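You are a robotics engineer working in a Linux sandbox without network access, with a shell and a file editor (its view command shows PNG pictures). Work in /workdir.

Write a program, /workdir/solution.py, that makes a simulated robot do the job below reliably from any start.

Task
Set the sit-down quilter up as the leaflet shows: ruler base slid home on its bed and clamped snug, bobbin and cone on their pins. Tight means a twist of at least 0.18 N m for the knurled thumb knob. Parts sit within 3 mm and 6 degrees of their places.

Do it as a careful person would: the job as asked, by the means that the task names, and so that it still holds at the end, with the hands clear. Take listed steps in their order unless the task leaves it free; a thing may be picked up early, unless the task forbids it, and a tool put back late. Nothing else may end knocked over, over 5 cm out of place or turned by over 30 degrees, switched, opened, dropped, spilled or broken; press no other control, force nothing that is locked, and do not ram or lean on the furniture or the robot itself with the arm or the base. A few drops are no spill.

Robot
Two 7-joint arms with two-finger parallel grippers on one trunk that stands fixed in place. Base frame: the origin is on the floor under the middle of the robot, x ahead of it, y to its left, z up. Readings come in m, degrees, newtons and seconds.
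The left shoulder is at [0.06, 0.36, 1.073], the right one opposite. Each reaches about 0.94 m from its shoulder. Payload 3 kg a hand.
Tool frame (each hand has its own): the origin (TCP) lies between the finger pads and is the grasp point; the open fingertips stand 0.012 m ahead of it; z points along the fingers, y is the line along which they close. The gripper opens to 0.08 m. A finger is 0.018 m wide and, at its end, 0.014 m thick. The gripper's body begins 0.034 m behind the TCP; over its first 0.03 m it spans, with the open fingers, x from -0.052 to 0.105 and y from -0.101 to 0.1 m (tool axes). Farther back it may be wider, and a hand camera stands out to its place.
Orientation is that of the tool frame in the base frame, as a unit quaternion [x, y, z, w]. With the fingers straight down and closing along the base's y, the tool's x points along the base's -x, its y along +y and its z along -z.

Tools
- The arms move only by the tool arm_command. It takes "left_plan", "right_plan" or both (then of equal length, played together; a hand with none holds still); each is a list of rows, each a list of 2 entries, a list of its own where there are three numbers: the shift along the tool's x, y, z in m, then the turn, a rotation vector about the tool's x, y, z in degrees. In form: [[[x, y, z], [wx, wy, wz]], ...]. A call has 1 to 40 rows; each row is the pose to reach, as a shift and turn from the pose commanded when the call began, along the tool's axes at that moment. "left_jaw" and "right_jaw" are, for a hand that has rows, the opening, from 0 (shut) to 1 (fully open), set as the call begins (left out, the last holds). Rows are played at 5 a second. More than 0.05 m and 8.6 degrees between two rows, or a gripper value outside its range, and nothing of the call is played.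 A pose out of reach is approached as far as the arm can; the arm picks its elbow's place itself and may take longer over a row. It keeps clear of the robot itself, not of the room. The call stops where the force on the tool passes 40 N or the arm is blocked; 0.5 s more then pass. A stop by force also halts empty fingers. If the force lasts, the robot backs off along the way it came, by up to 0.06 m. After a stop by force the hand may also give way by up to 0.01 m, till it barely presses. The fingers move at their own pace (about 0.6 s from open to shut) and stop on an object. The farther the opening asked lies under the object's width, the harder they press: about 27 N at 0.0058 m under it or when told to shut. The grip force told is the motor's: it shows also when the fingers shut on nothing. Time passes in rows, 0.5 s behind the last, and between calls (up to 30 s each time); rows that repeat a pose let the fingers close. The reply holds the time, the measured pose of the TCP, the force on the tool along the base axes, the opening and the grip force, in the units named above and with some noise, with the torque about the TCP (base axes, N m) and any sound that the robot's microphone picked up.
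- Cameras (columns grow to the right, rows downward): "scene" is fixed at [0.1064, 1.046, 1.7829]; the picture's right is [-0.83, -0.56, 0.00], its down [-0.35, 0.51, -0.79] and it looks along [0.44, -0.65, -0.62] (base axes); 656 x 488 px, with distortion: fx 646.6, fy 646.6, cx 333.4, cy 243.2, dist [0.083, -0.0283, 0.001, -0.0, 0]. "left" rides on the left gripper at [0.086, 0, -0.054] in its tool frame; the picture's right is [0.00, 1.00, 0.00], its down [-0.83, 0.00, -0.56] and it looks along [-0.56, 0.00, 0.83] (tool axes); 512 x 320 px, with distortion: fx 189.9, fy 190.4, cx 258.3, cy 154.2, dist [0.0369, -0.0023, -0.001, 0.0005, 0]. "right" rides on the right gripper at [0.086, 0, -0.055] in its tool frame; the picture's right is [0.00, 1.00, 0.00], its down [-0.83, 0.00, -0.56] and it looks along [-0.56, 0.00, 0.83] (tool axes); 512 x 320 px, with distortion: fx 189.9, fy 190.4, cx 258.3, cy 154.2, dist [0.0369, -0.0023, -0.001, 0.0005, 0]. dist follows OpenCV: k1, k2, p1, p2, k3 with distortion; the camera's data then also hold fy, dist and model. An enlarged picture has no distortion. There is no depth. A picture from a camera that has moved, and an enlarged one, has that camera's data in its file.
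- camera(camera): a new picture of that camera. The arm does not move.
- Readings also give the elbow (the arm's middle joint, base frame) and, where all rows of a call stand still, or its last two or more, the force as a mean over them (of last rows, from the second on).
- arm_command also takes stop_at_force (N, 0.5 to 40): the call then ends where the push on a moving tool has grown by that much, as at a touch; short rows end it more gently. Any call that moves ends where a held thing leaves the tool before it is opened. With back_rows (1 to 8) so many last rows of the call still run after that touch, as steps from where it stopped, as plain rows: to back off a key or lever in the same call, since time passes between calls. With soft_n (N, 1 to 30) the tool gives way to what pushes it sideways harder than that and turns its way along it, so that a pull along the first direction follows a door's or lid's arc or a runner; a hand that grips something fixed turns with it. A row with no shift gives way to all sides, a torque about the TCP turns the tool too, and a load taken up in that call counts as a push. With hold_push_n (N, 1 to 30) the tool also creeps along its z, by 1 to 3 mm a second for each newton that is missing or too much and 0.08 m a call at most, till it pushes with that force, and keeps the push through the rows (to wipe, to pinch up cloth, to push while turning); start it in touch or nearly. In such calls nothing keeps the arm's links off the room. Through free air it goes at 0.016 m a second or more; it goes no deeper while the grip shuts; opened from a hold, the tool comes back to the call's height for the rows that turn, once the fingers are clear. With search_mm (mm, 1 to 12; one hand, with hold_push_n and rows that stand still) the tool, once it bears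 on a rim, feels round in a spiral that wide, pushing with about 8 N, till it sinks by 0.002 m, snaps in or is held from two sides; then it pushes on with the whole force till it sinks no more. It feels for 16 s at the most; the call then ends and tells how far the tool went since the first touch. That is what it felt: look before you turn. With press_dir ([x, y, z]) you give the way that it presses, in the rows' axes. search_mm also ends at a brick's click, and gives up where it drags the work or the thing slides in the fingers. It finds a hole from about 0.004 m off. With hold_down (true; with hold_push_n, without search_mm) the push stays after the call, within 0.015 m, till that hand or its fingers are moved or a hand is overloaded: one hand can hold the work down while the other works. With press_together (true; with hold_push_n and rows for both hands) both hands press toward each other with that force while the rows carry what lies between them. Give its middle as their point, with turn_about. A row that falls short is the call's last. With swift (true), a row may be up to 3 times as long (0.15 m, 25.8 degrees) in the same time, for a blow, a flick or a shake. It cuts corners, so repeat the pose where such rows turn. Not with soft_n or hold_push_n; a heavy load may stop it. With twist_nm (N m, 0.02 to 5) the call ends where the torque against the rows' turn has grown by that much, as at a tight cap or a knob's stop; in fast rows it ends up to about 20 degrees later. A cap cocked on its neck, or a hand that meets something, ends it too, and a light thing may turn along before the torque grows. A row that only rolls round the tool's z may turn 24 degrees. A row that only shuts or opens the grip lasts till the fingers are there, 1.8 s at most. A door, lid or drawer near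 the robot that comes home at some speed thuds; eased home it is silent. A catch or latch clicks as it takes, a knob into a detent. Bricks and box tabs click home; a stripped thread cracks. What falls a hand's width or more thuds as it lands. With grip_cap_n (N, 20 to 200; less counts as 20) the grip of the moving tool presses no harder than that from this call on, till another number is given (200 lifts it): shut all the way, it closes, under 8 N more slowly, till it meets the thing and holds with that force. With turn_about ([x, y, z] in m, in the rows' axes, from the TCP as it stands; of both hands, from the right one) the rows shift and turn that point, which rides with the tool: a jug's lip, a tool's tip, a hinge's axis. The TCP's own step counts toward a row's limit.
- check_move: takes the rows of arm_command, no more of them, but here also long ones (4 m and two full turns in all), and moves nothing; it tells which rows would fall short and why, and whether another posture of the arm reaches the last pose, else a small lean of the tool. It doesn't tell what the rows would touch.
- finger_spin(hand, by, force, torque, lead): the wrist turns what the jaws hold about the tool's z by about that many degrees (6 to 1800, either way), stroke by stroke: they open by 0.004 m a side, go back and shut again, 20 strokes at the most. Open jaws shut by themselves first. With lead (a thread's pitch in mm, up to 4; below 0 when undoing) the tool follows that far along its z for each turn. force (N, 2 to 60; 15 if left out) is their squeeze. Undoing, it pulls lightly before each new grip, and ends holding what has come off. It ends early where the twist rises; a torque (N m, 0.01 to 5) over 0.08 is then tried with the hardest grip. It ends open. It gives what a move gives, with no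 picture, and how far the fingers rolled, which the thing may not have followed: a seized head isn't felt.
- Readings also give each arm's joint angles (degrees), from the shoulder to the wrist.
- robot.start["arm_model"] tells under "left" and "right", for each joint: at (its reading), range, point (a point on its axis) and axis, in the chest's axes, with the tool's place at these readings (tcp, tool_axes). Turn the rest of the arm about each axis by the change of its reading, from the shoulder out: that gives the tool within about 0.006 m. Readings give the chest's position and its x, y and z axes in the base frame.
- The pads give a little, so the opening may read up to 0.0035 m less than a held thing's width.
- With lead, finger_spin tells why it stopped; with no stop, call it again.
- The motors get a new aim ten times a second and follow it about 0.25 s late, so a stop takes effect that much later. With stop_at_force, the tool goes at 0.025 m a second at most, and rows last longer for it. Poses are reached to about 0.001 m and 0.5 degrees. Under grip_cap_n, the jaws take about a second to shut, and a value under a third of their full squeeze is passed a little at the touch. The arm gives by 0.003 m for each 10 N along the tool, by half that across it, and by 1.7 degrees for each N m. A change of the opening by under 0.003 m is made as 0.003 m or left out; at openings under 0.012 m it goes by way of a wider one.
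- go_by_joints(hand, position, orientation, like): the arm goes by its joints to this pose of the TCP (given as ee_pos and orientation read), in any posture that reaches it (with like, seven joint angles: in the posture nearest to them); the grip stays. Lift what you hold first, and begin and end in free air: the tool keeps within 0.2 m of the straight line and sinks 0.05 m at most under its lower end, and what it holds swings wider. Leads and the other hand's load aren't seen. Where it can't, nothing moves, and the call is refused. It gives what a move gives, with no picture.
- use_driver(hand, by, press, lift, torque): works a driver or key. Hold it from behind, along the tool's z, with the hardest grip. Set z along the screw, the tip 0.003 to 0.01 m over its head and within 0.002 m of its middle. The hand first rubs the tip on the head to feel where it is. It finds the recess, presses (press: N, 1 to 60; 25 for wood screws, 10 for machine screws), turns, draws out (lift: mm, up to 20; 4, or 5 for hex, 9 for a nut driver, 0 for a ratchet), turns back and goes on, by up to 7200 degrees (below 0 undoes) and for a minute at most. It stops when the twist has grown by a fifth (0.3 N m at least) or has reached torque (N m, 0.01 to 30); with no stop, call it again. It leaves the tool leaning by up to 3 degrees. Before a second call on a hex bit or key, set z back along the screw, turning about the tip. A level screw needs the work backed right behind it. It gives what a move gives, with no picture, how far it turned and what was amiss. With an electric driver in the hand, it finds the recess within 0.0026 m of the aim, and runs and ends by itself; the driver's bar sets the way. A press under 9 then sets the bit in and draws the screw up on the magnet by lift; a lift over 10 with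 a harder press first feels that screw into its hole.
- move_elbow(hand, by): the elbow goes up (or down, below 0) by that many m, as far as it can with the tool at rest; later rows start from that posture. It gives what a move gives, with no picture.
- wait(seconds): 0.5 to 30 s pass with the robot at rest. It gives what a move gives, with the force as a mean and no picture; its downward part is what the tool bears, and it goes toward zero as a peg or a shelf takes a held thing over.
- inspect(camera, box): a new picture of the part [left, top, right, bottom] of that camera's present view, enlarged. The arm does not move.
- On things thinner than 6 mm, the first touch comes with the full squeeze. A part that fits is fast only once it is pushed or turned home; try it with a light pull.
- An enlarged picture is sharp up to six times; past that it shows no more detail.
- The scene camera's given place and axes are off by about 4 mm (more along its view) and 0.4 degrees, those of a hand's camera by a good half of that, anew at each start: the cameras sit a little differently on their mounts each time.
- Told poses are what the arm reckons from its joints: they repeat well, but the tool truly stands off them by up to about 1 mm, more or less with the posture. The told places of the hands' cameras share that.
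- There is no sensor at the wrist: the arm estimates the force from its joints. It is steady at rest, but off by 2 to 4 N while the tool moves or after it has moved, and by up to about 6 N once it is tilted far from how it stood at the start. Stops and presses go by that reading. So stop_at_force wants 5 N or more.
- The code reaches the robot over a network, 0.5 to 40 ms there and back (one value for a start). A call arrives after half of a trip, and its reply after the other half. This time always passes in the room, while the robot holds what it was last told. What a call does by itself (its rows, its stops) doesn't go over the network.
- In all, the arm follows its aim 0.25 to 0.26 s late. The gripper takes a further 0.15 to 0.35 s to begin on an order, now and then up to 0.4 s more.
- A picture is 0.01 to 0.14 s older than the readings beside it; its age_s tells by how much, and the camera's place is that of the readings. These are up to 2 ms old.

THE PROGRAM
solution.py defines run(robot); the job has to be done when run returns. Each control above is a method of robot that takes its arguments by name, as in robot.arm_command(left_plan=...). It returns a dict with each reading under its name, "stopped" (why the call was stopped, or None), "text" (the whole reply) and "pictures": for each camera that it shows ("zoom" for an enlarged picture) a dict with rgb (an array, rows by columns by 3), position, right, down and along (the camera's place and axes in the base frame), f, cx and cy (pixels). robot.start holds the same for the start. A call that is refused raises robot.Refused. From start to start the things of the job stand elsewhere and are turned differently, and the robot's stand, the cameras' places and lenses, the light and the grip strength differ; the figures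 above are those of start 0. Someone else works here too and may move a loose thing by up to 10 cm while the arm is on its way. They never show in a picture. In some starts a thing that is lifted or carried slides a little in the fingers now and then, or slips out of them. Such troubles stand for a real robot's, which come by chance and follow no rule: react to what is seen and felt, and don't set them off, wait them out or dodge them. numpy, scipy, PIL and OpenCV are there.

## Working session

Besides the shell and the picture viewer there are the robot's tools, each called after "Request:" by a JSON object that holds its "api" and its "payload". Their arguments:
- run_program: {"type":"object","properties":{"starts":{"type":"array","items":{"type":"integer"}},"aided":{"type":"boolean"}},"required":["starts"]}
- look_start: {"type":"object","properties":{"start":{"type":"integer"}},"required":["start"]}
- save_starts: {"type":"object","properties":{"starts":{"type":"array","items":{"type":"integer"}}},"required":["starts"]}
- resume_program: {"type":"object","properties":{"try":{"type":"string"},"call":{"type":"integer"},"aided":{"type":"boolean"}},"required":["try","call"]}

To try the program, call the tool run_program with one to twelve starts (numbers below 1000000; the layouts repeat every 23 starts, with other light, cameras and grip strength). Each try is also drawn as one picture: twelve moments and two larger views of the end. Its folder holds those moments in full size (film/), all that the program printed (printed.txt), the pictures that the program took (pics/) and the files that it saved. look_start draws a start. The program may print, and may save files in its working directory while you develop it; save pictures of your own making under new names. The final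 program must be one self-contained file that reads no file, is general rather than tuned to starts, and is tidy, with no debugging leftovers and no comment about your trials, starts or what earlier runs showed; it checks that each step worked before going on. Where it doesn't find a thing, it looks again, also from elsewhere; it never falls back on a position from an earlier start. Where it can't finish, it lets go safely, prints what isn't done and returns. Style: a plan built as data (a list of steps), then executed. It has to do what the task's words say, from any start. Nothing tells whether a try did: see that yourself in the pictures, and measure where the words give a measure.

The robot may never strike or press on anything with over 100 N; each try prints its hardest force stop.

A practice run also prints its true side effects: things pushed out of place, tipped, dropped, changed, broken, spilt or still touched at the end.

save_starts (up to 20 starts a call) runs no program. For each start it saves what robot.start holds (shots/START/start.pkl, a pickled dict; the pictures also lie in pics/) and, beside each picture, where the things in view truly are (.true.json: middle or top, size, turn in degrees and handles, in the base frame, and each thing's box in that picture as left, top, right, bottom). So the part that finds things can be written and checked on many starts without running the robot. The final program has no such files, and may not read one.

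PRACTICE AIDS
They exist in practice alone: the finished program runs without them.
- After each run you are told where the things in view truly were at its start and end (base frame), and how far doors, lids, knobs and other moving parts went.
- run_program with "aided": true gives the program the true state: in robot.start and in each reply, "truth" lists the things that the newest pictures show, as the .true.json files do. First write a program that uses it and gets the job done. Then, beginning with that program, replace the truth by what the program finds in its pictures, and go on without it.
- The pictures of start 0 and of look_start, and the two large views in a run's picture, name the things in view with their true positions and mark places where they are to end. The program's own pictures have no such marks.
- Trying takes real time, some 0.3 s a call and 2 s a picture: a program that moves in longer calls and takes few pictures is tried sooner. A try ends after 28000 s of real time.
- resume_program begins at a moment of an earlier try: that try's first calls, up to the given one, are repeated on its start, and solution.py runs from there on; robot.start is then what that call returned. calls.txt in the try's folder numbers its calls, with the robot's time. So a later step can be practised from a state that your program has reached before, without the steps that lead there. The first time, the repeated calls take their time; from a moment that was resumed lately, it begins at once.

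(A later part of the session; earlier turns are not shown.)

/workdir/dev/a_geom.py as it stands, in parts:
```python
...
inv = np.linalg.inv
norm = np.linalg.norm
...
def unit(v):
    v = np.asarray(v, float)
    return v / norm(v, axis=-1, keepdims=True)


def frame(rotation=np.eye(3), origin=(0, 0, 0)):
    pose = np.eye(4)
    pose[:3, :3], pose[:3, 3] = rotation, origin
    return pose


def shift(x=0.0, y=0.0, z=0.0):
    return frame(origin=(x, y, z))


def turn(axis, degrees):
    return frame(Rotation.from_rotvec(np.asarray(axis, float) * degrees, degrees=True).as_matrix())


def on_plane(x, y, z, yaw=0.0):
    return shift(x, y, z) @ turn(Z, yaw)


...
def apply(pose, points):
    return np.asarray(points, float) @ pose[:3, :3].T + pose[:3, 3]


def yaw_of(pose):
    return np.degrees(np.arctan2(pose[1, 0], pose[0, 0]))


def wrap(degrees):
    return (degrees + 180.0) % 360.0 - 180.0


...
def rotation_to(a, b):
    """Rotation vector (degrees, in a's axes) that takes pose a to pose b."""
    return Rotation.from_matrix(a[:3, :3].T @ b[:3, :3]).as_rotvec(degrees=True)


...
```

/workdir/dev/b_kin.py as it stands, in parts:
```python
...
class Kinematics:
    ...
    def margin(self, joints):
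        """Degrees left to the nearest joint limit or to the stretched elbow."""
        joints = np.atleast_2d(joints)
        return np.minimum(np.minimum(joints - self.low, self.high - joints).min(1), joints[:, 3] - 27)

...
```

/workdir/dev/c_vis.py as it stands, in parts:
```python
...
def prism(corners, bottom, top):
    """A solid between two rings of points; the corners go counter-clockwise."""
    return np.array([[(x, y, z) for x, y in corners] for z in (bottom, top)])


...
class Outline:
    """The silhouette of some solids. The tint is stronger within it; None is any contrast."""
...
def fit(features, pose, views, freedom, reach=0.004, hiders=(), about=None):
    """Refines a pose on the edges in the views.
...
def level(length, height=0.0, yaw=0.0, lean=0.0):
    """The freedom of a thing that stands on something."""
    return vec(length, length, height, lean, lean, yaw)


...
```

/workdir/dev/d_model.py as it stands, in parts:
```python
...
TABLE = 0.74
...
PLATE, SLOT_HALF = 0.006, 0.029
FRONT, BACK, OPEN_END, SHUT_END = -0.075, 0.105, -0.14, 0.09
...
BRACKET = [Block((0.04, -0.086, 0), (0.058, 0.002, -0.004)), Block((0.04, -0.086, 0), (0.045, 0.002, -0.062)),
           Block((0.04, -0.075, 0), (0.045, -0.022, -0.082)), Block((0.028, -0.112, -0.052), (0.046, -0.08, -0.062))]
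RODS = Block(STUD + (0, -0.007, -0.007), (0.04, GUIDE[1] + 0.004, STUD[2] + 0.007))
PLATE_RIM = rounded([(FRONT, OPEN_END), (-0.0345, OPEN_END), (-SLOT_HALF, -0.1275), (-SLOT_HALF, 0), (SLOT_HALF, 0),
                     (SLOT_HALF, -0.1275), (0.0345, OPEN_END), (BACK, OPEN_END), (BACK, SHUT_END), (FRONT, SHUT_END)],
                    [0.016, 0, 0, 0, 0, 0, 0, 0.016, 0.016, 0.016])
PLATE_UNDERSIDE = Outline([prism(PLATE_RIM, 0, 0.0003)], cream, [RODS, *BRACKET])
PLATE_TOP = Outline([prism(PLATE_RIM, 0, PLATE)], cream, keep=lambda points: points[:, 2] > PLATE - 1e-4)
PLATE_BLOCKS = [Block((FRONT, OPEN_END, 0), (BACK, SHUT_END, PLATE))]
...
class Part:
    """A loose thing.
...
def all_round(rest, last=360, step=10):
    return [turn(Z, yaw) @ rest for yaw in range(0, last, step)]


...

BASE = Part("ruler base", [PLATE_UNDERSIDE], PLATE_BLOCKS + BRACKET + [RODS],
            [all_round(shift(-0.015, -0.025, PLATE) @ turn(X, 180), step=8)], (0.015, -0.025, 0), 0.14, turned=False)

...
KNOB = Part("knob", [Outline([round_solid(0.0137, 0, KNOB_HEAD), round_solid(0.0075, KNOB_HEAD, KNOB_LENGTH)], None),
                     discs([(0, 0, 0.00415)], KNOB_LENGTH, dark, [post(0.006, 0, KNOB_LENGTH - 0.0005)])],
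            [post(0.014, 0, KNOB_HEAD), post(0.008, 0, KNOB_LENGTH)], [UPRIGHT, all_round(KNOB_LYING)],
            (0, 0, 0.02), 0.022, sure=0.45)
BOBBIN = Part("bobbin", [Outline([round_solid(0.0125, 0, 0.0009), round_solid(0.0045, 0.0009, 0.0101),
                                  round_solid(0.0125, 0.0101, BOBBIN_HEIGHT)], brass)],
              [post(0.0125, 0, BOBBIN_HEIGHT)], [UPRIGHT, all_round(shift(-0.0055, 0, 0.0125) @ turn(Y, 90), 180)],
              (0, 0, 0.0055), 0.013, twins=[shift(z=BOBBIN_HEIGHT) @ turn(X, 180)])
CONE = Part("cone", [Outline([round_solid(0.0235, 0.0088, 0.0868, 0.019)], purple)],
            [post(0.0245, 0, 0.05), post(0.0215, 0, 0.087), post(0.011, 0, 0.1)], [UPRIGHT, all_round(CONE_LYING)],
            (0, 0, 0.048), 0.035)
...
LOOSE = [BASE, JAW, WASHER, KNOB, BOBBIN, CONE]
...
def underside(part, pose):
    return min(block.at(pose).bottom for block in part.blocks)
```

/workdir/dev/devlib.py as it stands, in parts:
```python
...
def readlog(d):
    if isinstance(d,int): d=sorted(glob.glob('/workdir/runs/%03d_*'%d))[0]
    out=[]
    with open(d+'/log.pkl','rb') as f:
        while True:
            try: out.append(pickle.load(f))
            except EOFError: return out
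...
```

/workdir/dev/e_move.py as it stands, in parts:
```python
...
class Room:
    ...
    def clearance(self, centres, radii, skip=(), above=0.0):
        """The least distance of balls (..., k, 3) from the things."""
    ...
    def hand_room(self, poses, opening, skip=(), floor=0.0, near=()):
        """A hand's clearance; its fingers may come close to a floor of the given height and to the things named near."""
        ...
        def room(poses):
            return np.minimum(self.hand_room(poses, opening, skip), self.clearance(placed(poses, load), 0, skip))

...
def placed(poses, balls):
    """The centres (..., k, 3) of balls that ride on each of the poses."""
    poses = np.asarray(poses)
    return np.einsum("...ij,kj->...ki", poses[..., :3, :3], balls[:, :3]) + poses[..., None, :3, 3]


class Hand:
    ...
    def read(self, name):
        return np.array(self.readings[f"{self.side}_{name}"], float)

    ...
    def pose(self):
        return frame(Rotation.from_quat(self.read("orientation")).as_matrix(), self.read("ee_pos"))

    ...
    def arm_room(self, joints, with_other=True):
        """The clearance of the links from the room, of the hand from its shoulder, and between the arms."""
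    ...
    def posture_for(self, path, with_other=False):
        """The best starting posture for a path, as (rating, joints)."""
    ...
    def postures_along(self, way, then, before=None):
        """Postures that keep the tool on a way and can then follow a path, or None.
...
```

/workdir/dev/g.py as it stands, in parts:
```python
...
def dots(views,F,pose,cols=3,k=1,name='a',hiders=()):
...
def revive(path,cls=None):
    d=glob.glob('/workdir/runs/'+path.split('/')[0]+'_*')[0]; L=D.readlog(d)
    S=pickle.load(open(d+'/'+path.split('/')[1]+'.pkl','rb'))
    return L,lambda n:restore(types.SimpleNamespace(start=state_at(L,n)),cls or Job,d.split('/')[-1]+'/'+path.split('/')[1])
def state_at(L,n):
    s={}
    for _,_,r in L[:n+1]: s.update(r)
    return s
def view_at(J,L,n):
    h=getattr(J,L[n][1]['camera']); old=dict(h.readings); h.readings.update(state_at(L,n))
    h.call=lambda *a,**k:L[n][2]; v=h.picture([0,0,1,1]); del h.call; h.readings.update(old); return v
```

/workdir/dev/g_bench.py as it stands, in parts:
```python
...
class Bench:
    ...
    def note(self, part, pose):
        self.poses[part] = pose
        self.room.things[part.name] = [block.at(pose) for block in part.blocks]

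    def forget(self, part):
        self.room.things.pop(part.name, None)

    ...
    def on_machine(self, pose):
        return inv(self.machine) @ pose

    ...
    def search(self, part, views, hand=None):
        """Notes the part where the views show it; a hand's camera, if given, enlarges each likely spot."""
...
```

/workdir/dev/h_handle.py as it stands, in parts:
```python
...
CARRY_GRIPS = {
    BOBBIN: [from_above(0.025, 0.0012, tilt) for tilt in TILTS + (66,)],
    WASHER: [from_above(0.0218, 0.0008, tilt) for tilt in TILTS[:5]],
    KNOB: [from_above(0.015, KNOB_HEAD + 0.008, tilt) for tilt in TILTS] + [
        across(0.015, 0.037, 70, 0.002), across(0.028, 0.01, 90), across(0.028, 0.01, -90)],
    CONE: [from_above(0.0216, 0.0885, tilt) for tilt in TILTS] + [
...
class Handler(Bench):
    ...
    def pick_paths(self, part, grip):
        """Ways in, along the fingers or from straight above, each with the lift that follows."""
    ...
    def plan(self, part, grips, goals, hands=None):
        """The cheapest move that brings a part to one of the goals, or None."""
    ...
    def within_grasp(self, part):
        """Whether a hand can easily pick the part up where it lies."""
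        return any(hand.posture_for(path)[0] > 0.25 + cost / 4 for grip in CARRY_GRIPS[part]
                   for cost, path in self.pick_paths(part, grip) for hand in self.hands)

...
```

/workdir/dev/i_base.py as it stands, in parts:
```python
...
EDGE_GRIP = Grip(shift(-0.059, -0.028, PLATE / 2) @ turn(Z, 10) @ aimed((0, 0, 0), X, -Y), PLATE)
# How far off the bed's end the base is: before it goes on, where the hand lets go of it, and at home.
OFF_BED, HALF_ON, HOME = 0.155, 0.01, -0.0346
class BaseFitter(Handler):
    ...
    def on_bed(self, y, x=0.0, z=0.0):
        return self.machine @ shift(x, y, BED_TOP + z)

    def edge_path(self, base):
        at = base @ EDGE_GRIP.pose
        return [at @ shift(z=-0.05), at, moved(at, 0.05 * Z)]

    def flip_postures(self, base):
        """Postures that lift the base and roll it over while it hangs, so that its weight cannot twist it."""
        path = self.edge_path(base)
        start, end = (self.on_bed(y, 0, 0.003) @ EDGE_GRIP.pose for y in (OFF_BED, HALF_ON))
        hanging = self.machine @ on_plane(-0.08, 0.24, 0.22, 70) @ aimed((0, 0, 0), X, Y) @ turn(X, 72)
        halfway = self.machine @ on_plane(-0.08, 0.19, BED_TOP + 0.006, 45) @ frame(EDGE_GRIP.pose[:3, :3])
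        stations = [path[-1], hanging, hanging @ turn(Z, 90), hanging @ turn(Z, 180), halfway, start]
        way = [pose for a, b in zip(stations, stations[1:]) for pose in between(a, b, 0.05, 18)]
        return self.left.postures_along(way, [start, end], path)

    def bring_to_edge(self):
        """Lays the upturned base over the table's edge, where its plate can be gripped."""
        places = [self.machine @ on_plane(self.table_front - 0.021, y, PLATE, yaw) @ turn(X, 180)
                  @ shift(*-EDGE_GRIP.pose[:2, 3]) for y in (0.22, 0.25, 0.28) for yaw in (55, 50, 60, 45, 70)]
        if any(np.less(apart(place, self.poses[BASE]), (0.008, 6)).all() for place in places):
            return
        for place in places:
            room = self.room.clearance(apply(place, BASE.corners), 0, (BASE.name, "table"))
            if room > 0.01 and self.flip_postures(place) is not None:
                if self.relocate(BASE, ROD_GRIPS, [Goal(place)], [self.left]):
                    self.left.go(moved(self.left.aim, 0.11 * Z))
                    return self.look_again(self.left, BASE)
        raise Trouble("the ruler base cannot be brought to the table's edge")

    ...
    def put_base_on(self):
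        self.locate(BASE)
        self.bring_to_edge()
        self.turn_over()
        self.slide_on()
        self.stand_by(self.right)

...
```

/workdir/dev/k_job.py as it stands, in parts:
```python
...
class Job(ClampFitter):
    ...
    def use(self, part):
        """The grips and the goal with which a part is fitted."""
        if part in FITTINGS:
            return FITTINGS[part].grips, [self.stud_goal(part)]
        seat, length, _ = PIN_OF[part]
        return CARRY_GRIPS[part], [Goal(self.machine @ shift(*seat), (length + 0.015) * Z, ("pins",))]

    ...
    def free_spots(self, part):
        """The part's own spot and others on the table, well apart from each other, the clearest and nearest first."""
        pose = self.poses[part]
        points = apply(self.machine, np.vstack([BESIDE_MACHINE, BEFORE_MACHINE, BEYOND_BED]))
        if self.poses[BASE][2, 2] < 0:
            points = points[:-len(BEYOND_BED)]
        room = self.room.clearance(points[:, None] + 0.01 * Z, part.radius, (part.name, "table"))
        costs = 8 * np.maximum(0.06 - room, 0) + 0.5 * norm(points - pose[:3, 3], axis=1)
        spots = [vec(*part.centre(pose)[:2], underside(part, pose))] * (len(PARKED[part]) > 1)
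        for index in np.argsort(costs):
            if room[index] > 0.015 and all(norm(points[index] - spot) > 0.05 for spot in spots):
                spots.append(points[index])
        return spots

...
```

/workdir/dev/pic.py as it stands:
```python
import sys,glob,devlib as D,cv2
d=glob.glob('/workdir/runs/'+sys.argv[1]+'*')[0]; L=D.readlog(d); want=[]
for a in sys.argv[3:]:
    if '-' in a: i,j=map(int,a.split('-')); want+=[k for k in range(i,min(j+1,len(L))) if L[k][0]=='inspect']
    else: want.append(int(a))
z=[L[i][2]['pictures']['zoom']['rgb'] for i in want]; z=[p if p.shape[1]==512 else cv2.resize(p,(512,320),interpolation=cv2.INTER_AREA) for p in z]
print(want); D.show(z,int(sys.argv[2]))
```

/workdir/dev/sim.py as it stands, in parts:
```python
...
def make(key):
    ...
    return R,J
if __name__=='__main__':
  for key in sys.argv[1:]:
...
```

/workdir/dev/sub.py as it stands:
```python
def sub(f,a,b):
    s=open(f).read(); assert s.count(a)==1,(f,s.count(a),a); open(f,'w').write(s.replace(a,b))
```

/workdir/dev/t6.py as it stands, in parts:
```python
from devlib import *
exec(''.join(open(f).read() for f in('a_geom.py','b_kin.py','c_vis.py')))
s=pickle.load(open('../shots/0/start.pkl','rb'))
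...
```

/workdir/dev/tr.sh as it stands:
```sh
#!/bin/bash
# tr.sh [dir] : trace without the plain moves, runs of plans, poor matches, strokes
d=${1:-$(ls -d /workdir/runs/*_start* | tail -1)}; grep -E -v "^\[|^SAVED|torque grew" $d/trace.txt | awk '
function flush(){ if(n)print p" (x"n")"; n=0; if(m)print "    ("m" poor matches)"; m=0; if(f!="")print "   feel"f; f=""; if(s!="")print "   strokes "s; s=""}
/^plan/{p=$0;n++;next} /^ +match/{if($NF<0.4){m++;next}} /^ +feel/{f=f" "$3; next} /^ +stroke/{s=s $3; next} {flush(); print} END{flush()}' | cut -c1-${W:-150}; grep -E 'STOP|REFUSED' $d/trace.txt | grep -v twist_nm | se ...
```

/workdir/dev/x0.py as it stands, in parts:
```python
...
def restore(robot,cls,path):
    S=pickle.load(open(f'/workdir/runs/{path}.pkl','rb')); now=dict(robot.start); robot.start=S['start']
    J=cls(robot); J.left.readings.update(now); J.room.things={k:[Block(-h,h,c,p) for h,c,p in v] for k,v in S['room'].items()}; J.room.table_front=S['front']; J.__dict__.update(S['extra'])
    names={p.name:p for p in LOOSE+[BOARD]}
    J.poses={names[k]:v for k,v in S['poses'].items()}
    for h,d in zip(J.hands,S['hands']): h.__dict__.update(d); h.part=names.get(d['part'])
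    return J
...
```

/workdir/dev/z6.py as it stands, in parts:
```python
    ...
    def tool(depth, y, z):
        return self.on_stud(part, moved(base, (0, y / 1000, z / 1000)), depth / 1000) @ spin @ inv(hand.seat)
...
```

```bash
cd /workdir/dev; W=130 ./tr.sh ../runs/052_start7 | grep -v "^GRID\|^  close\|^  hold\|match" | head -30 | cut -c1-140; cat > t71.py <<'E'
exec(open('g.py').read())
import cProfile,pstats,time
L,at=revive('052/step10') if 0 else (None,None)
def load(run,step):
    d='/workdir/runs/'+run; L=D.readlog(d)
    n=int([l for l in open(d+'/trace.txt') if l.startswith('SAVED step%d '%step)][0].split()[-1])
    return restore(types.SimpleNamespace(start=state_at(L,n)),Job,run+'/step%d'%step)
E
cat > t72.py <<'E'
exec(open('t71.py').read())
J=load('052_start7',10)
for p in LOOSE: print(p.name,np.round(J.on_machine(J.poses[p])[:3,3],3))
t=time.time(); print(J.within_grasp(BOBBIN),time.time()-t)
pr=cProfile.Profile(); pr.enable(); t=time.time()
print(J.plan(BOBBIN,*J.use(BOBBIN)),time.time()-t)
pr.disable(); pstats.Stats(pr).sort_stats('cumtime').print_stats(14)
for g in CARRY_GRIPS[BOBBIN]:
    P=J.pick_paths(BOBBIN,g)
    print(round(np.degrees(np.arccos(-g.pose[2,2]))),len(P),[(h.side[0],round(c,2),round(h.posture_for(p)[0],2),np.round(p[1][:3,2],2).tolist()) for c,p in P for h in J.hands if h.posture_for(p)[0]>0.1][:4])
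E
timeout 500 python3 t72.py 2>&1 | cut -c1-260
```

```text
STEP find the machine and its parts
  leaflet 0.88 [0.129  0.1948] 11
STEP clear the way
plan cone right 1.05 6 [[0.0, 0.0, -1.0], [0.0, 0.0, -1.0]] (x2)
park cone [-0.18 -0.49  0.  ] 1.05
plan cone right 1.05 6 [[0.0, 0.0, -1.0], [0.0, 0.0, -1.0]] (x1)
       ["stopped in row 6 (right hand): the force on the tool changed by as much as was asked; the commanded pose now lies on the 
plan knob right 1.97 1 [[0.91, -0.24, -0.34], [-0.12, 0.32, -0.94]] (x6)
park knob [-0.2  -0.11  0.01] 1.97
plan knob right 1.97 1 [[0.91, -0.24, -0.34], [-0.12, 0.32, -0.94]] (x1)
drag bobbin left 0.79 [-0.    0.04  0.  ] [[0.64, -0.77, 0.0], [0.62, 0.52, -0.59]]
       ["stopped in row 8 (left hand): the force on the tool changed by as much as was asked; the commanded pose now lies on the r
plan washer left 0.75 1 [[0.12, 0.45, -0.88], [0.88, 0.12, -0.45]] (x10)
STEP put the ruler base on the bed
plan ruler base left 0.35 1 [[-0.0, -0.0, -1.0], [0.0, 0.0, -1.0]] (x1)
  needle 0.97 [ 0.8192  2.5809 -0.    ]
  plate 0.89 [-4.5125 -2.4854 -0.4518] [-0.0382  0.2742  0.6624] [ -5.3268 150.2968 142.5907]
  fingertip [-0.0429 -0.0231  0.0027] 0.035135832725568625
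STEP slide the ruler base home
  needle 0.9 [-0.7395 -0.2992  0.    ]
  plate 0.92 [-0.2515 -1.3637 -0.    ] [ 0.     -0.     -0.1329] [  0.488  -35.6645 140.    ]
STEP put the clamp jaw on its rods
plan clamp jaw left 0.94 1 [[-0.34, 0.0, -0.94], [0.94, 0.0, -0.34]] (x1)
  sight 2 0.85 [ 1.5  0.5 -0.1] [ 0.   -0.    0.05]
   feel 1.8 0.3 -0.1 1.0 1.5 0.2 -0.3 0.6 1.7 1.1 0.6 0.4 1.9 1.6 -0.3 -1.1 0.1 0.9 0.7
  confirm clamp jaw 0.96 0.9 [ 0.6 -2.  -0.2] [-0.6 -1.4 -5.1]
STEP put the washer on the stud
plan washer left 0.72 1 [[-0.0, -0.47, -0.88], [0.88, -0.12, -0.45]] (x1)
  sight 2 0.92 [1.7 0.8 0. ] [-0.   -0.    0.04]
   feel 1.5 4.4 4.3 4.0
ruler base [ 0.001 -0.036  0.14 ]
clamp jaw [-0.049 -0.089  0.097]
washer [-0.05  -0.091  0.072]
knob [-0.103 -0.091  0.072]
bobbin [-0.076 -0.047  0.   ]
cone [-0.181 -0.493  0.   ]
False 0.3249936103820801
None 0.34319186210632324
         134201 function calls in 0.343 seconds

   Ordered by: cumulative time
   List reduced from 101 to 14 due to restriction <14>

   ncalls  tottime  percall  cumtime  percall filename:lineno(function)
        1    0.000    0.000    0.343    0.343 <string>:1450(plan)
        9    0.004    0.000    0.343    0.038 <string>:1430(pick_paths)
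       18    0.000    0.000    0.316    0.018 <string>:1422(roomy)
       18    0.001    0.000    0.315    0.018 <string>:746(hand_room)
       36    0.008    0.000    0.303    0.008 <string>:737(clearance)
     1848    0.047    0.000    0.281    0.000 <string>:248(distance)
     8178    0.164    0.000    0.164    0.000 {method 'reduce' of 'numpy.ufunc' objects}
     3696    0.002    0.000    0.113    0.000 {method 'max' of 'numpy.ndarray' objects}
     1848    0.020    0.000    0.021    0.000 <string>:57(apply)
       18    0.003    0.000    0.014    0.001 <string>:1412(spins)
      864    0.007    0.000    0.011    0.000 <string>:37(turn)


0 0 []
15 0 []
15 0 []
30 0 []
28 0 []
45 0 []
45 0 []
60 0 []
66 0 []
```

```bash
cd /workdir/dev; sed -n 1,75p c_vis.py
```

```text
# ---------------------------------------------------------------- shapes

class Block:
    """A box, or with corner = its half width a cylinder: for clearances and lines of sight."""

    def __init__(self, low, high, corner=0.0, pose=np.eye(4)):
        low, high = np.minimum(low, high), np.maximum(low, high)
        self.pose, self.half, self.corner = pose @ shift(*(low + high) / 2), (high - low) / 2, corner
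        up = np.abs(self.pose[2, :3])
        extent = up @ (self.half - (corner, corner, 0)) + corner * norm(up[:2])
        self.bottom, self.top = self.pose[2, 3] - extent, self.pose[2, 3] + extent

    def at(self, pose):
        return Block(-self.half, self.half, self.corner, pose @ self.pose)

    def distance(self, points):
        over = np.abs(apply(inv(self.pose), points)) - self.half
        flat = over[..., :2] + self.corner
        side = norm(np.maximum(flat, 0), axis=-1) + np.minimum(flat.max(-1), 0) - self.corner
        both = np.stack([side, over[..., 2]], -1)
        return norm(np.maximum(both, 0), axis=-1) + np.minimum(both.max(-1), 0)

    def points(self):
        """Points that stand in for the block when it is moved past others."""
        counts = (self.half / 0.02).astype(int) + 2 + np.array([1, 1, 0]) * (self.corner > 0)
        points = np.array(list(itertools.product(*map(np.linspace, -self.half, self.half, counts))))
        if self.corner:
            points[:, :2] /= np.maximum(norm(points[:, :2], axis=1, keepdims=True) / self.corner, 1)
        return apply(self.pose, points)

    def hides(self, eye, points):
        start = apply(inv(self.pose), eye)
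        way = apply(inv(self.pose), points) - start + 1e-12
        a, b = (-self.half - start) / way, (self.half - start) / way
        enter, leave = np.minimum(a, b).max(-1), np.maximum(a, b).min(-1)
        return (np.minimum(leave, 1) - np.maximum(enter, 0)) * norm(way, axis=-1) > 0.0002


def post(radius, bottom, top, pose=np.eye(4)):
    return Block((-radius, -radius, bottom), (radius, radius, top), radius, pose)


def prism(corners, bottom, top):
    """A solid between two rings of points; the corners go counter-clockwise."""
    return np.array([[(x, y, z) for x, y in corners] for z in (bottom, top)])


def round_solid(radius, bottom, top, top_radius=None, at=(0, 0)):
    angles = np.linspace(0, 2 * np.pi, 48, endpoint=False)
    ring = np.c_[np.cos(angles), np.sin(angles)]
    return np.array([np.c_[ring * r + at, np.full(48, z)]
                     for r, z in ((radius, bottom), (top_radius or radius, top))])


def rounded(corners, radii):
    """The outline with its right-angled corners rounded off."""
    corners, outline = np.array(corners, float), []
    for i, radius in enumerate(np.broadcast_to(radii, len(corners))):
        back, on = unit(corners[i - 1] - corners[i]), unit(corners[(i + 1) % len(corners)] - corners[i])
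        angles = np.linspace(0, np.pi / 2, 7 if radius else 1)
        outline += [corners[i] + radius * (back * (1 - np.sin(a)) + on * (1 - np.cos(a))) for a in angles]
    return outline


def rectangle(x0, y0, x1, y1):
    return [(x0, y0), (x1, y0), (x1, y1), (x0, y1)]


# ---------------------------------------------------------------- pictures

class View:
    """An undistorted picture with the pose of its camera."""
```

```bash
cd /workdir/dev; sed -n 78,340p c_vis.py
```

```text
        self.rgb = np.asarray(picture["rgb"], np.float32)
        self.f, self.centre = picture["f"], vec(picture["cx"], picture["cy"])
        self.pose, self.eye, self.hiders = pose, pose[:3, 3], list(hiders)
        self.size = vec(*self.rgb.shape[1::-1])
        self.cache = {}

    def depth(self, points):
        return (points - self.eye) @ self.pose[:3, 2]

    def project(self, points):
        local = (points - self.eye) @ self.pose[:3, :3]
        return self.f * local[..., :2] / np.maximum(local[..., 2:], 1e-3) + self.centre

    def rays(self, pixels):
        flat = (np.asarray(pixels, float) - self.centre) / self.f
        return np.concatenate([flat, np.ones(flat.shape[:-1] + (1,))], -1) @ self.pose[:3, :3].T

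    def at_height(self, pixels, z):
        rays = self.rays(pixels)
        return self.eye + rays * (z - self.eye[2]) / np.minimum(rays[..., 2:], -1e-3)

    def shows(self, points, hiders=(), border=3):
        pixels = self.project(points)
        seen = np.all((pixels > border) & (pixels < self.size - 1 - border), -1)
        for block in self.hiders + list(hiders):
            seen &= ~block.hides(self.eye, points)
        return seen

    def layer(self, tint, blur):
        """The picture, or one tint of it, smoothed."""
        key = tint, round(max(blur, 0.7), 1)
        if key not in self.cache:
            smooth = cv2.GaussianBlur(self.rgb, (0, 0), key[1])
            self.cache[key] = smooth if tint is None else tint(*np.moveaxis(smooth + 6, -1, 0))
        return self.cache[key]

    def sample(self, tint, blur, pixels):
        pixels = np.asarray(pixels, np.float32)
        return cv2.remap(self.layer(tint, blur), pixels[..., 0], pixels[..., 1], cv2.INTER_LINEAR,
                         borderMode=cv2.BORDER_REPLICATE)


def dark(r, g, b):
    return -0.3 * np.log(r + g + b)


def bright(r, g, b):
    return -dark(r, g, b)


def busy(r, g, b):
    return 4 * np.hypot(*np.gradient(dark(r, g, b)))


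def cream(r, g, b):
    return 4 * (1.6 * g - 0.6 * r - b) / (r + g + b) + 0.5 * bright(r, g, b)


def blue(r, g, b):
    return (b - r) / (r + g + b)


def unblue(r, g, b):
    return dark(r, g, b) - blue(r, g, b)


def yellow(r, g, b):
    return (3 * g - r - 2 * b) / (r + g + b) / 2


def brassy(r, g, b):
    return (r - b) / (r + g + b)


def brass(r, g, b):
    return brassy(r, g, b) + np.clip((g - 240) / 100, 0, 0.2)


def purple(r, g, b):
    return (r + b - 2 * g) / (r + g + b)


class Outline:
    """The silhouette of some solids. The tint is stronger within it; None is any contrast."""

    def __init__(self, solids, tint, hiders=(), keep=None):
        self.solids, self.tint, self.hiders, self.keep = solids, tint, hiders, keep

    def edges(self, pose, view, spacing):
        """Points of the outline (the thing's frame) and its outward normals in the picture."""
        eye = apply(inv(pose), view.eye)
        mask = np.zeros(view.rgb.shape[:2], np.uint8)
        starts, ends = [], []
        for low, high in self.solids:
            low_next, high_next = np.roll(low, -1, 0), np.roll(high, -1, 0)
            up = np.cross(low, low_next).sum(0)
            side = np.sum(np.cross(low_next - low, high - low) * (eye - low), 1) > 0
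            for a, b, contour in ((low, low_next, side != (up @ (eye - low[0]) < 0)),
                                  (high, high_next, side != (up @ (eye - high[0]) > 0)),
                                  (low, high, side != np.roll(side, 1))):
                starts.append(a[contour])
                ends.append(b[contour])
            for face in [low, high, *np.stack([low, low_next, high_next, high], 1)]:
                corners = np.clip(view.project(apply(pose, face)), -4000, 4000)
                cv2.fillPoly(mask, [np.round(corners * 8).astype(np.int32)], 1, shift=3)
        points, normals = sample_lines(np.vstack(starts), np.vstack(ends), pose, view, spacing)
        pixels = view.project(apply(pose, points))
        ahead, behind = (ndimage.map_coordinates(mask, (pixels + way * normals).T[::-1], order=0).astype(int)
                         for way in (2, -2))
        keep = (ahead != behind) & (self.keep(points) if self.keep else True)
        return points[keep], (normals * (behind - ahead)[:, None])[keep]


class Lines:
    """Straight edges, each as its two ends and a direction that leads away from the tint."""

    def __init__(self, lines, tint, hiders=()):
        self.lines, self.tint, self.hiders = np.array(lines, float), tint, hiders

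    def edges(self, pose, view, spacing):
        found = []
        for start, end, outward in self.lines:
            points, normals = sample_lines(start[None], end[None], pose, view, spacing)
            away = view.project(apply(pose, points + 1e-4 * outward)) - view.project(apply(pose, points))
            found.append((points, normals * np.sign(np.sum(away * normals, 1))[:, None]))
        return tuple(np.vstack(part) for part in zip(*found))


def sample_lines(starts, ends, pose, view, spacing):
    way = view.project(apply(pose, ends)) - view.project(apply(pose, starts)) + 1e-9
    total = np.r_[0, np.cumsum(np.minimum(norm(way, axis=1), 1500))]
    along = np.interp(np.arange(spacing / 2, total[-1], spacing), total, np.arange(len(total)))
    line = along.astype(int)
    points = starts[line] + (ends - starts)[line] * (along - line)[:, None]
    return points, unit(way[line])[:, ::-1] * (1, -1)


def visible_edges(feature, pose, view, spacing, hiders):
    points, normals = feature.edges(pose, view, spacing)
    seen = view.shows(apply(pose, points), [block.at(pose) for block in feature.hiders] + list(hiders))
    return points[seen], normals[seen]


def find_edges(view, tint, pixels, normals, reach):
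    """For each point, how far along its normal an edge lies (pixels), and how clear it is (0 to 1)."""
    step = max(reach / 8, 0.5)
    offsets = np.arange(-round(reach / step) - 2, round(reach / step) + 3) * step
    across = normals[:, None, ::-1] * (1, -1) * max(1.5, step)
    line = pixels[:, None] + offsets[:, None] * normals[:, None]
    colour = sum(view.sample(None, step, line + k * across) for k in (-1, 0, 1)) / 3
    contrast = norm(colour[:, 2:] - colour[:, :-2], axis=-1) / (colour[:, 1:-1].mean(-1) + 40) / 4
    slope = contrast
    if tint is not None:
        strength = sum(view.sample(tint, step, line + k * across) for k in (-1, 0, 1)) / 3
        slope = np.maximum(strength[:, :-2] - strength[:, 2:], 0)
    peak = (slope[:, 1:-1] >= slope[:, :-2]) & (slope[:, 1:-1] >= slope[:, 2:])
    best = np.argmax(peak * slope[:, 1:-1] * np.exp(-0.7 * (offsets[2:-2] / reach) ** 2), 1) + 1
    rows = np.arange(len(pixels))
    clear = np.clip(peak[rows, best - 1] * slope[rows, best] / (0.02 * min(step, 1)), 0, 1)
    if step <= 0.5:
        near = np.clip(best[:, None] + np.arange(-2, 3), 1, slope.shape[1] - 2)
        best, slope = near[rows, np.argmax(contrast[rows[:, None], near], 1)], contrast
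    before, at, after = (slope[rows, best + k] for k in (-1, 0, 1))
    fraction = np.clip(0.5 * (after - before) / np.maximum(2 * at - before - after, 1e-9), -0.5, 0.5)
    return offsets[best + 1] + fraction * step, clear


def fit(features, pose, views, freedom, reach=0.004, hiders=(), about=None):
    """Refines a pose on the edges in the views.

    freedom is how far it may be off: three lengths and three angles, along and about the axes of a frame
    (upright at the pose if none is given). Returns the pose and the share of its outline that is borne out.
    """
    prior = 1 / np.maximum(np.r_[freedom[:3], np.radians(freedom[3:])], 1e-7) ** 2
    first = carrier = shift(*pose[:3, 3]) if about is None else about
    seat, share = inv(first) @ pose, 0.0
    for scale in (1, 1, 0.6, 0.35, 0.2, 0, 0):
        slopes, errors, weights, widths = [], [], [], []
        for view, feature in itertools.product(views, features):
            points, normals = visible_edges(feature, pose, view, 4, hiders)
            if not len(points):
                continue
            world = apply(pose, points)
            width = max(2.5, scale * reach * view.f / np.median(view.depth(world)))
            pixels = view.project(world)
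            error, clear = find_edges(view, feature.tint, pixels, normals, width)
            local = np.c_[normals, -np.sum(normals * (pixels - view.centre), 1) / view.f]
            pull = (local * view.f / view.depth(world)[:, None]) @ view.pose[:3, :3].T @ carrier[:3, :3]
            slopes.append(np.c_[pull, np.cross(apply(seat, points), pull)])
            errors.append(error)
            weights.append(clear)
            widths.append(np.full(len(error), width))
        if sum(map(len, errors)) < 12:
            return first @ seat, 0.0
        slopes, errors, weights, widths = map(np.concatenate, (slopes, errors, weights, widths))
        off = np.r_[apply(inv(first), carrier[:3, 3]), np.radians(rotation_to(first, carrier))]
        change = np.zeros(6)
        for tolerance in (1.0, 0.5, 0.3, 0.25):
            weight = weights / (1 + ((errors - slopes @ change) / (tolerance * widths)) ** 2) ** 2 / widths ** 2
            change = np.linalg.solve(slopes.T * weight @ slopes + np.diag(prior),
                                     slopes.T @ (weight * errors) - prior * off)
        carrier = carrier @ shift(*change[:3]) @ turn(change[3:], np.degrees(1))
        pose = carrier @ seat
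        share = np.mean(weights * (np.abs(errors - slopes @ change) < 1.3))
    return pose, share


def level(length, height=0.0, yaw=0.0, lean=0.0):
    """The freedom of a thing that stands on something."""
    return vec(length, length, height, lean, lean, yaw)


def scan(features, views, rests, offsets, width, hiders=()):
    """The best of the rest poses shifted by any of the offsets, as (score, pose)."""
    best = 0.0, rests[0]
    for rest in rests:
        total, count = np.zeros(len(offsets)), 0
        for view, feature in itertools.product(views, features):
            span = width * view.f / norm(rests[0][:3, 3] - view.eye)
            points, normals = feature.edges(rest, view, 1.5 * span)
            world = apply(rest, points)
            seen = np.ones(len(points), bool)
            for block in [block.at(rest) for block in feature.hiders] + list(hiders):
                seen &= ~block.hides(view.eye, world)
            if not seen.any():
                continue
            pixels = view.project(world[seen] + offsets[:, None])
            inner, outer = (view.sample(feature.tint, span / 2, pixels + way * normals[seen])
                            for way in (-span, span))
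            step = norm(inner - outer, axis=-1) / 600 if feature.tint is None else inner - outer
            inside = np.all((pixels > 0) & (pixels < view.size), -1)
            total, count = total + (np.tanh(step / 0.06) * inside).sum(1), count + seen.sum()
        if count and total.max() / count > best[0]:
            best = total.max() / count, moved(rest, offsets[total.argmax()])
    return best


def pinpoint(features, pose, views, hiders):
    """Like fit, for a small and shiny thing that may be some millimetres off in any direction."""
    starts = [scan(features, views, [pose], grid((-0.007, 0.007, 0.0006), (-0.008, 0.008, 0.0006), (z, z + 0.001, 0.0005)),
                   0.0005, hiders)[1] for z in np.arange(-0.0058, 0.005, 0.0015)]
    fits = [fit(features, start, views, level(0.001, 0.001, 0.2), 0.001, [block.at(start @ inv(pose)) for block in hiders])
            for start in starts]
    return max(fits, key=lambda found: found[1])


def grid(*ranges):
    """All combinations of (first, last, step) along x, y and z."""
    return np.array(list(itertools.product(*(np.arange(a, b + 1e-9, step) for a, b, step in ranges))))


def camera_pose(picture):
    return frame(Rotation.from_matrix(np.c_[picture["right"], picture["down"], picture["along"]]).as_matrix(),
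                 picture["position"])
```

```bash
cd /workdir/dev; python3 pic.py 053_start5 4 187-260 | cut -c1-400; python3 -c "
import cv2; im=cv2.imread('/workdir/pics/a.png'); print(im.shape)"
```

```text
[191, 192, 195, 196, 202, 203, 212, 213, 221, 222, 228, 229]
(960, 2048, 3)
```

View /workdir/pics/a.png

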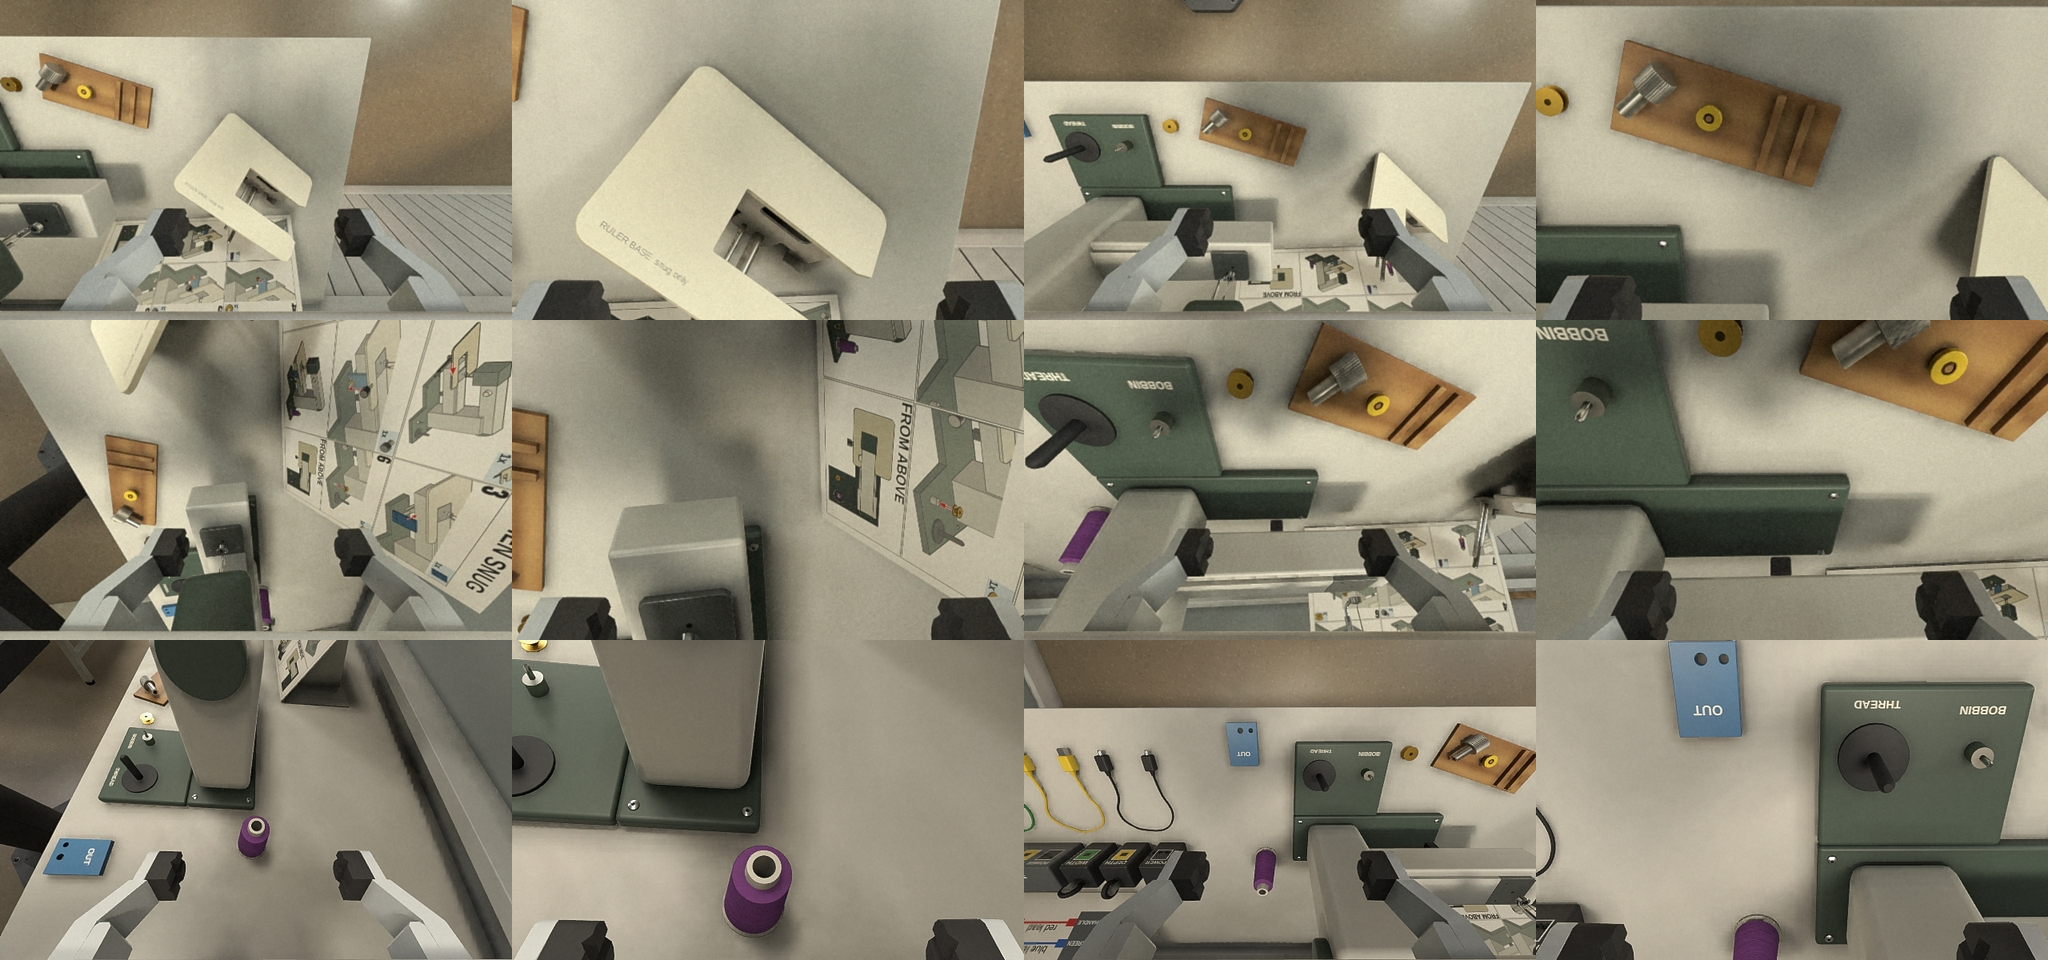

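```bash
cd /workdir/dev; cat > /tmp/e.py <<'E'
from sub import sub
sub('a_geom.py','''    return frame(Rotation.from_rotvec(np.asarray(axis, float) * degrees, degrees=True).as_matrix())''','''    return frame(cv2.Rodrigues(np.radians(degrees) * np.asarray(axis, float))[0])''')
sub('a_geom.py','''    return Rotation.from_matrix(a[:3, :3].T @ b[:3, :3]).as_rotvec(degrees=True)''','''    return np.degrees(cv2.Rodrigues(a[:3, :3].T @ b[:3, :3])[0][:, 0])''')
sub('c_vis.py','''class Lines:''','''class Faces:
    """A plate's two faces; the outline is that of the one that is turned to the camera."""

    def __init__(self, lower, upper):
        self.lower, self.upper, self.tint, self.hiders = lower, upper, lower.tint, lower.hiders

    def edges(self, pose, view, spacing):
        return (self.upper if apply(inv(pose), view.eye)[2] > 0 else self.lower).edges(pose, view, spacing)


class Lines:''')
sub('d_model.py','''PLATE_UNDERSIDE = Outline([prism(PLATE_RIM, 0, 0.0003)], cream, [RODS, *BRACKET])
''','''PLATE_FACES = Faces(*(Outline([prism(PLATE_RIM, z, z + 0.0003)], cream, [RODS, *BRACKET]) for z in (0, PLATE - 0.0003)))
''')
sub('d_model.py','''BASE = Part("ruler base", [PLATE_UNDERSIDE], PLATE_BLOCKS + BRACKET + [RODS],
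            [all_round(shift(-0.015, -0.025, PLATE) @ turn(X, 180), step=8)], (0.015, -0.025, 0), 0.14, turned=False)''',
'''BASE_UPTURNED = shift(-0.015, -0.025, PLATE) @ turn(X, 180)
BASE_LEANING = shift(0.053, 0.025) @ turn(Y, 54) @ shift(-BACK)
BASE = Part("ruler base", [PLATE_FACES], PLATE_BLOCKS + BRACKET + [RODS],
            [all_round(rest, step=8) for rest in (BASE_UPTURNED, BASE_LEANING)], (0.015, -0.025, 0), 0.14, turned=False)''')
E
PYTHONPATH=. python3 /tmp/e.py; cat > t73.py <<'E'
exec(open('t71.py').read())
# Rodrigues accuracy
rng=np.random.default_rng(0); worst=0
for k in range(3000):
    v=unit(rng.normal(size=3))*rng.choice([180,179.9999,179.99,179,1e-5,1e-3,0.01,0.1,90]); A=turn(rng.normal(size=3),50); B=A@turn(v,1)
    worst=max(worst,np.abs(A@turn(rotation_to(A,B),1)-B).max())
print('rodrigues',worst)
J=load('053_start5',2); L=D.readlog('/workdir/runs/053_start5'); J.forget(BASE)
V=[view_at(J,L,n) for n in (191,192)]
t=time.time(); print(J.search(BASE,V),time.time()-t); P=J.poses[BASE]
print(apply(P,(0.012,-0.025,-0.038)),yaw_of(P))
V+=[view_at(J,L,n) for n in (195,196,202)]
Q,sh=fit(BASE.features,P,V,level(0.01,0.01,5,5),0.01); print(sh,apply(Q,(0.012,-0.025,-0.038)),np.degrees(np.arcsin(Q[2,:2])),apply(Q,[(BACK,0.07,0),(BACK,-0.12,0)]),underside(BASE,Q))
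dots(V[:4],BASE.features,P,2)
E
python3 t73.py
```

```text
rodrigues 3.4233288094751013e-06
    match ruler base [0.703 0.585 0.746] 0.74 0.28
    match ruler base [0.703 0.585 0.746] 0.74 0.63
True 1.013885736465454
[0.7812 0.5405 0.7929] 138.50642592183647
0.8860309 [0.7819 0.5406 0.7882] [-51.8344   0.072 ] [[0.6536 0.5263 0.7387]
 [0.7784 0.6696 0.7385]] 0.7350122311773181
```

```bash
cd /workdir/dev; cat > /tmp/e.py <<'E'
from sub import sub
import re
s=open('i_base.py').read()
a=s.index('    def flip_postures'); b=s.index('    def bring_to_edge')
s=s[:a]+'''    def flip_postures(self, base):
        """Postures that lift the base and turn it right side up; it hangs so that its weight cannot twist it."""
        path, local = self.edge_path(base), self.on_machine(base)
        start, end = (self.on_bed(y, 0, 0.003) @ EDGE_GRIP.pose for y in (OFF_BED, HALF_ON))
        pitch = np.degrees(np.arccos(local[2, 2]))
        ahead = [station for station in FLIP if station[4] < pitch] + [(*self.on_machine(start)[:3, 3], 0, 0)]
        yaw = ahead[0][3] + wrap(yaw_of(local @ turn(Z, 90)) - 90 - ahead[0][3])
        stations = np.array([(*self.on_machine(path[-1])[:3, 3], yaw, pitch), *ahead])
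        way = [self.machine @ on_plane(*station[:4]) @ turn(Y, station[4]) @ frame(EDGE_GRIP.pose[:3, :3])
               for a, b in zip(stations, stations[1:])
               for station in np.linspace(a, b, int(norm((b - a) / (0.06, 0.06, 0.06, 22, 22))) + 2)[1:]]
        return self.left.postures_along(way, [start, end], path)

'''+s[b:]
open('i_base.py','w').write(s)
sub('i_base.py','''# How far off the bed's end''','''# Where the gripped edge passes while the base is turned over: x, y, z, yaw and pitch (180 is upside down).
FLIP = [(-0.08, 0.24, 0.2, 240, 120), (-0.08, 0.24, 0.2, 75, 120), (-0.08, 0.24, 0.2, 65, 90), (-0.08, 0.23, 0.19, 55, 45),
        (-0.08, 0.18, 0.146, 30, 0)]
# How far off the bed's end''')
sub('i_base.py','''        self.bring_to_edge()
''','''        if self.poses[BASE][2, 2] < 0:
            self.bring_to_edge()
''')
E
PYTHONPATH=. python3 /tmp/e.py; cat > t74.py <<'E'
import sys; sys.argv=sys.argv[:1]+['']; src=open('sim.py').read(); exec(src[:src.index("if __name__")])
def report(J,P,base):
    if P is None: return 'NONE'
    h=J.left; q=np.vstack([np.linspace(a,b,4) for a,b in zip(P[1:],P[2:])]); T=h.kin.tool(q); J.forget(BASE)
    load=placed(T@inv(EDGE_GRIP.pose),BASE.corners)
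    return 'n%d margin %.0f arm %.3f hand %.3f load %.3f low %.3f step %.0f'%(len(P),h.kin.margin(q).min(),h.arm_room(q,False).min(),J.room.hand_room(T,0.006).min(),J.room.clearance(load,0,('table','cone','knob')).min(),load[...,2].min()-TABLE,np.abs(np.diff(P[1:],axis=0)).max())
for key in ['0','1','5','8','9','10']:
    R,J=make(key); J.forget(CONE); J.forget(KNOB)
    place=J.machine @ on_plane(J.table_front - 0.021, 0.22, PLATE, 55) @ turn(X, 180) @ shift(*-EDGE_GRIP.pose[:2, 3])
    J.note(BASE,place); P=J.flip_postures(place); print(key,np.round(J.machine[:2,3],2),report(J,P,place))
    if key=='1' and P is not None: print(np.round(P).astype(int))
    row=[]
    for yaw in range(-60,181,30):
        B=J.machine@on_plane(-0.08,0.24,0,yaw)@BASE_LEANING; J.note(BASE,B); row.append('%d:%s'%(yaw,report(J,J.flip_postures(B),B).replace('margin','m').split(' hand')[0]))
    print('   ',' | '.join(row))
E
python3 t74.py
```

```text
0 [0.83 0.21] n26 margin 14 arm 0.072 hand 0.006 load 0.015 low 0.032 step 32Traceback (most recent call last):
  File "/workdir/dev/t74.py", line 14, in <module>
    B=J.machine@on_plane(-0.08,0.24,0,yaw)@BASE_LEANING; J.note(BASE,B); row.append('%d:%s'%(yaw,report(J,J.flip_postures(B),B).replace('margin','m').split(' hand')[0]))
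                                                                                                          ~~~~~~~~~~~~~~~^^^
  File "<string>", line 1737, in flip_postures
  File "<string>", line 1107, in postures_along
  File "<string>", line 985, in rate
  File "<string>", line 970, in arm_room
  File "<string>", line 756, in clearance
    return umr_maximum(a, axis, None, out, keepdims, initial, where)
ValueError: zero-size array to reduction operation maximum which has no identity
```

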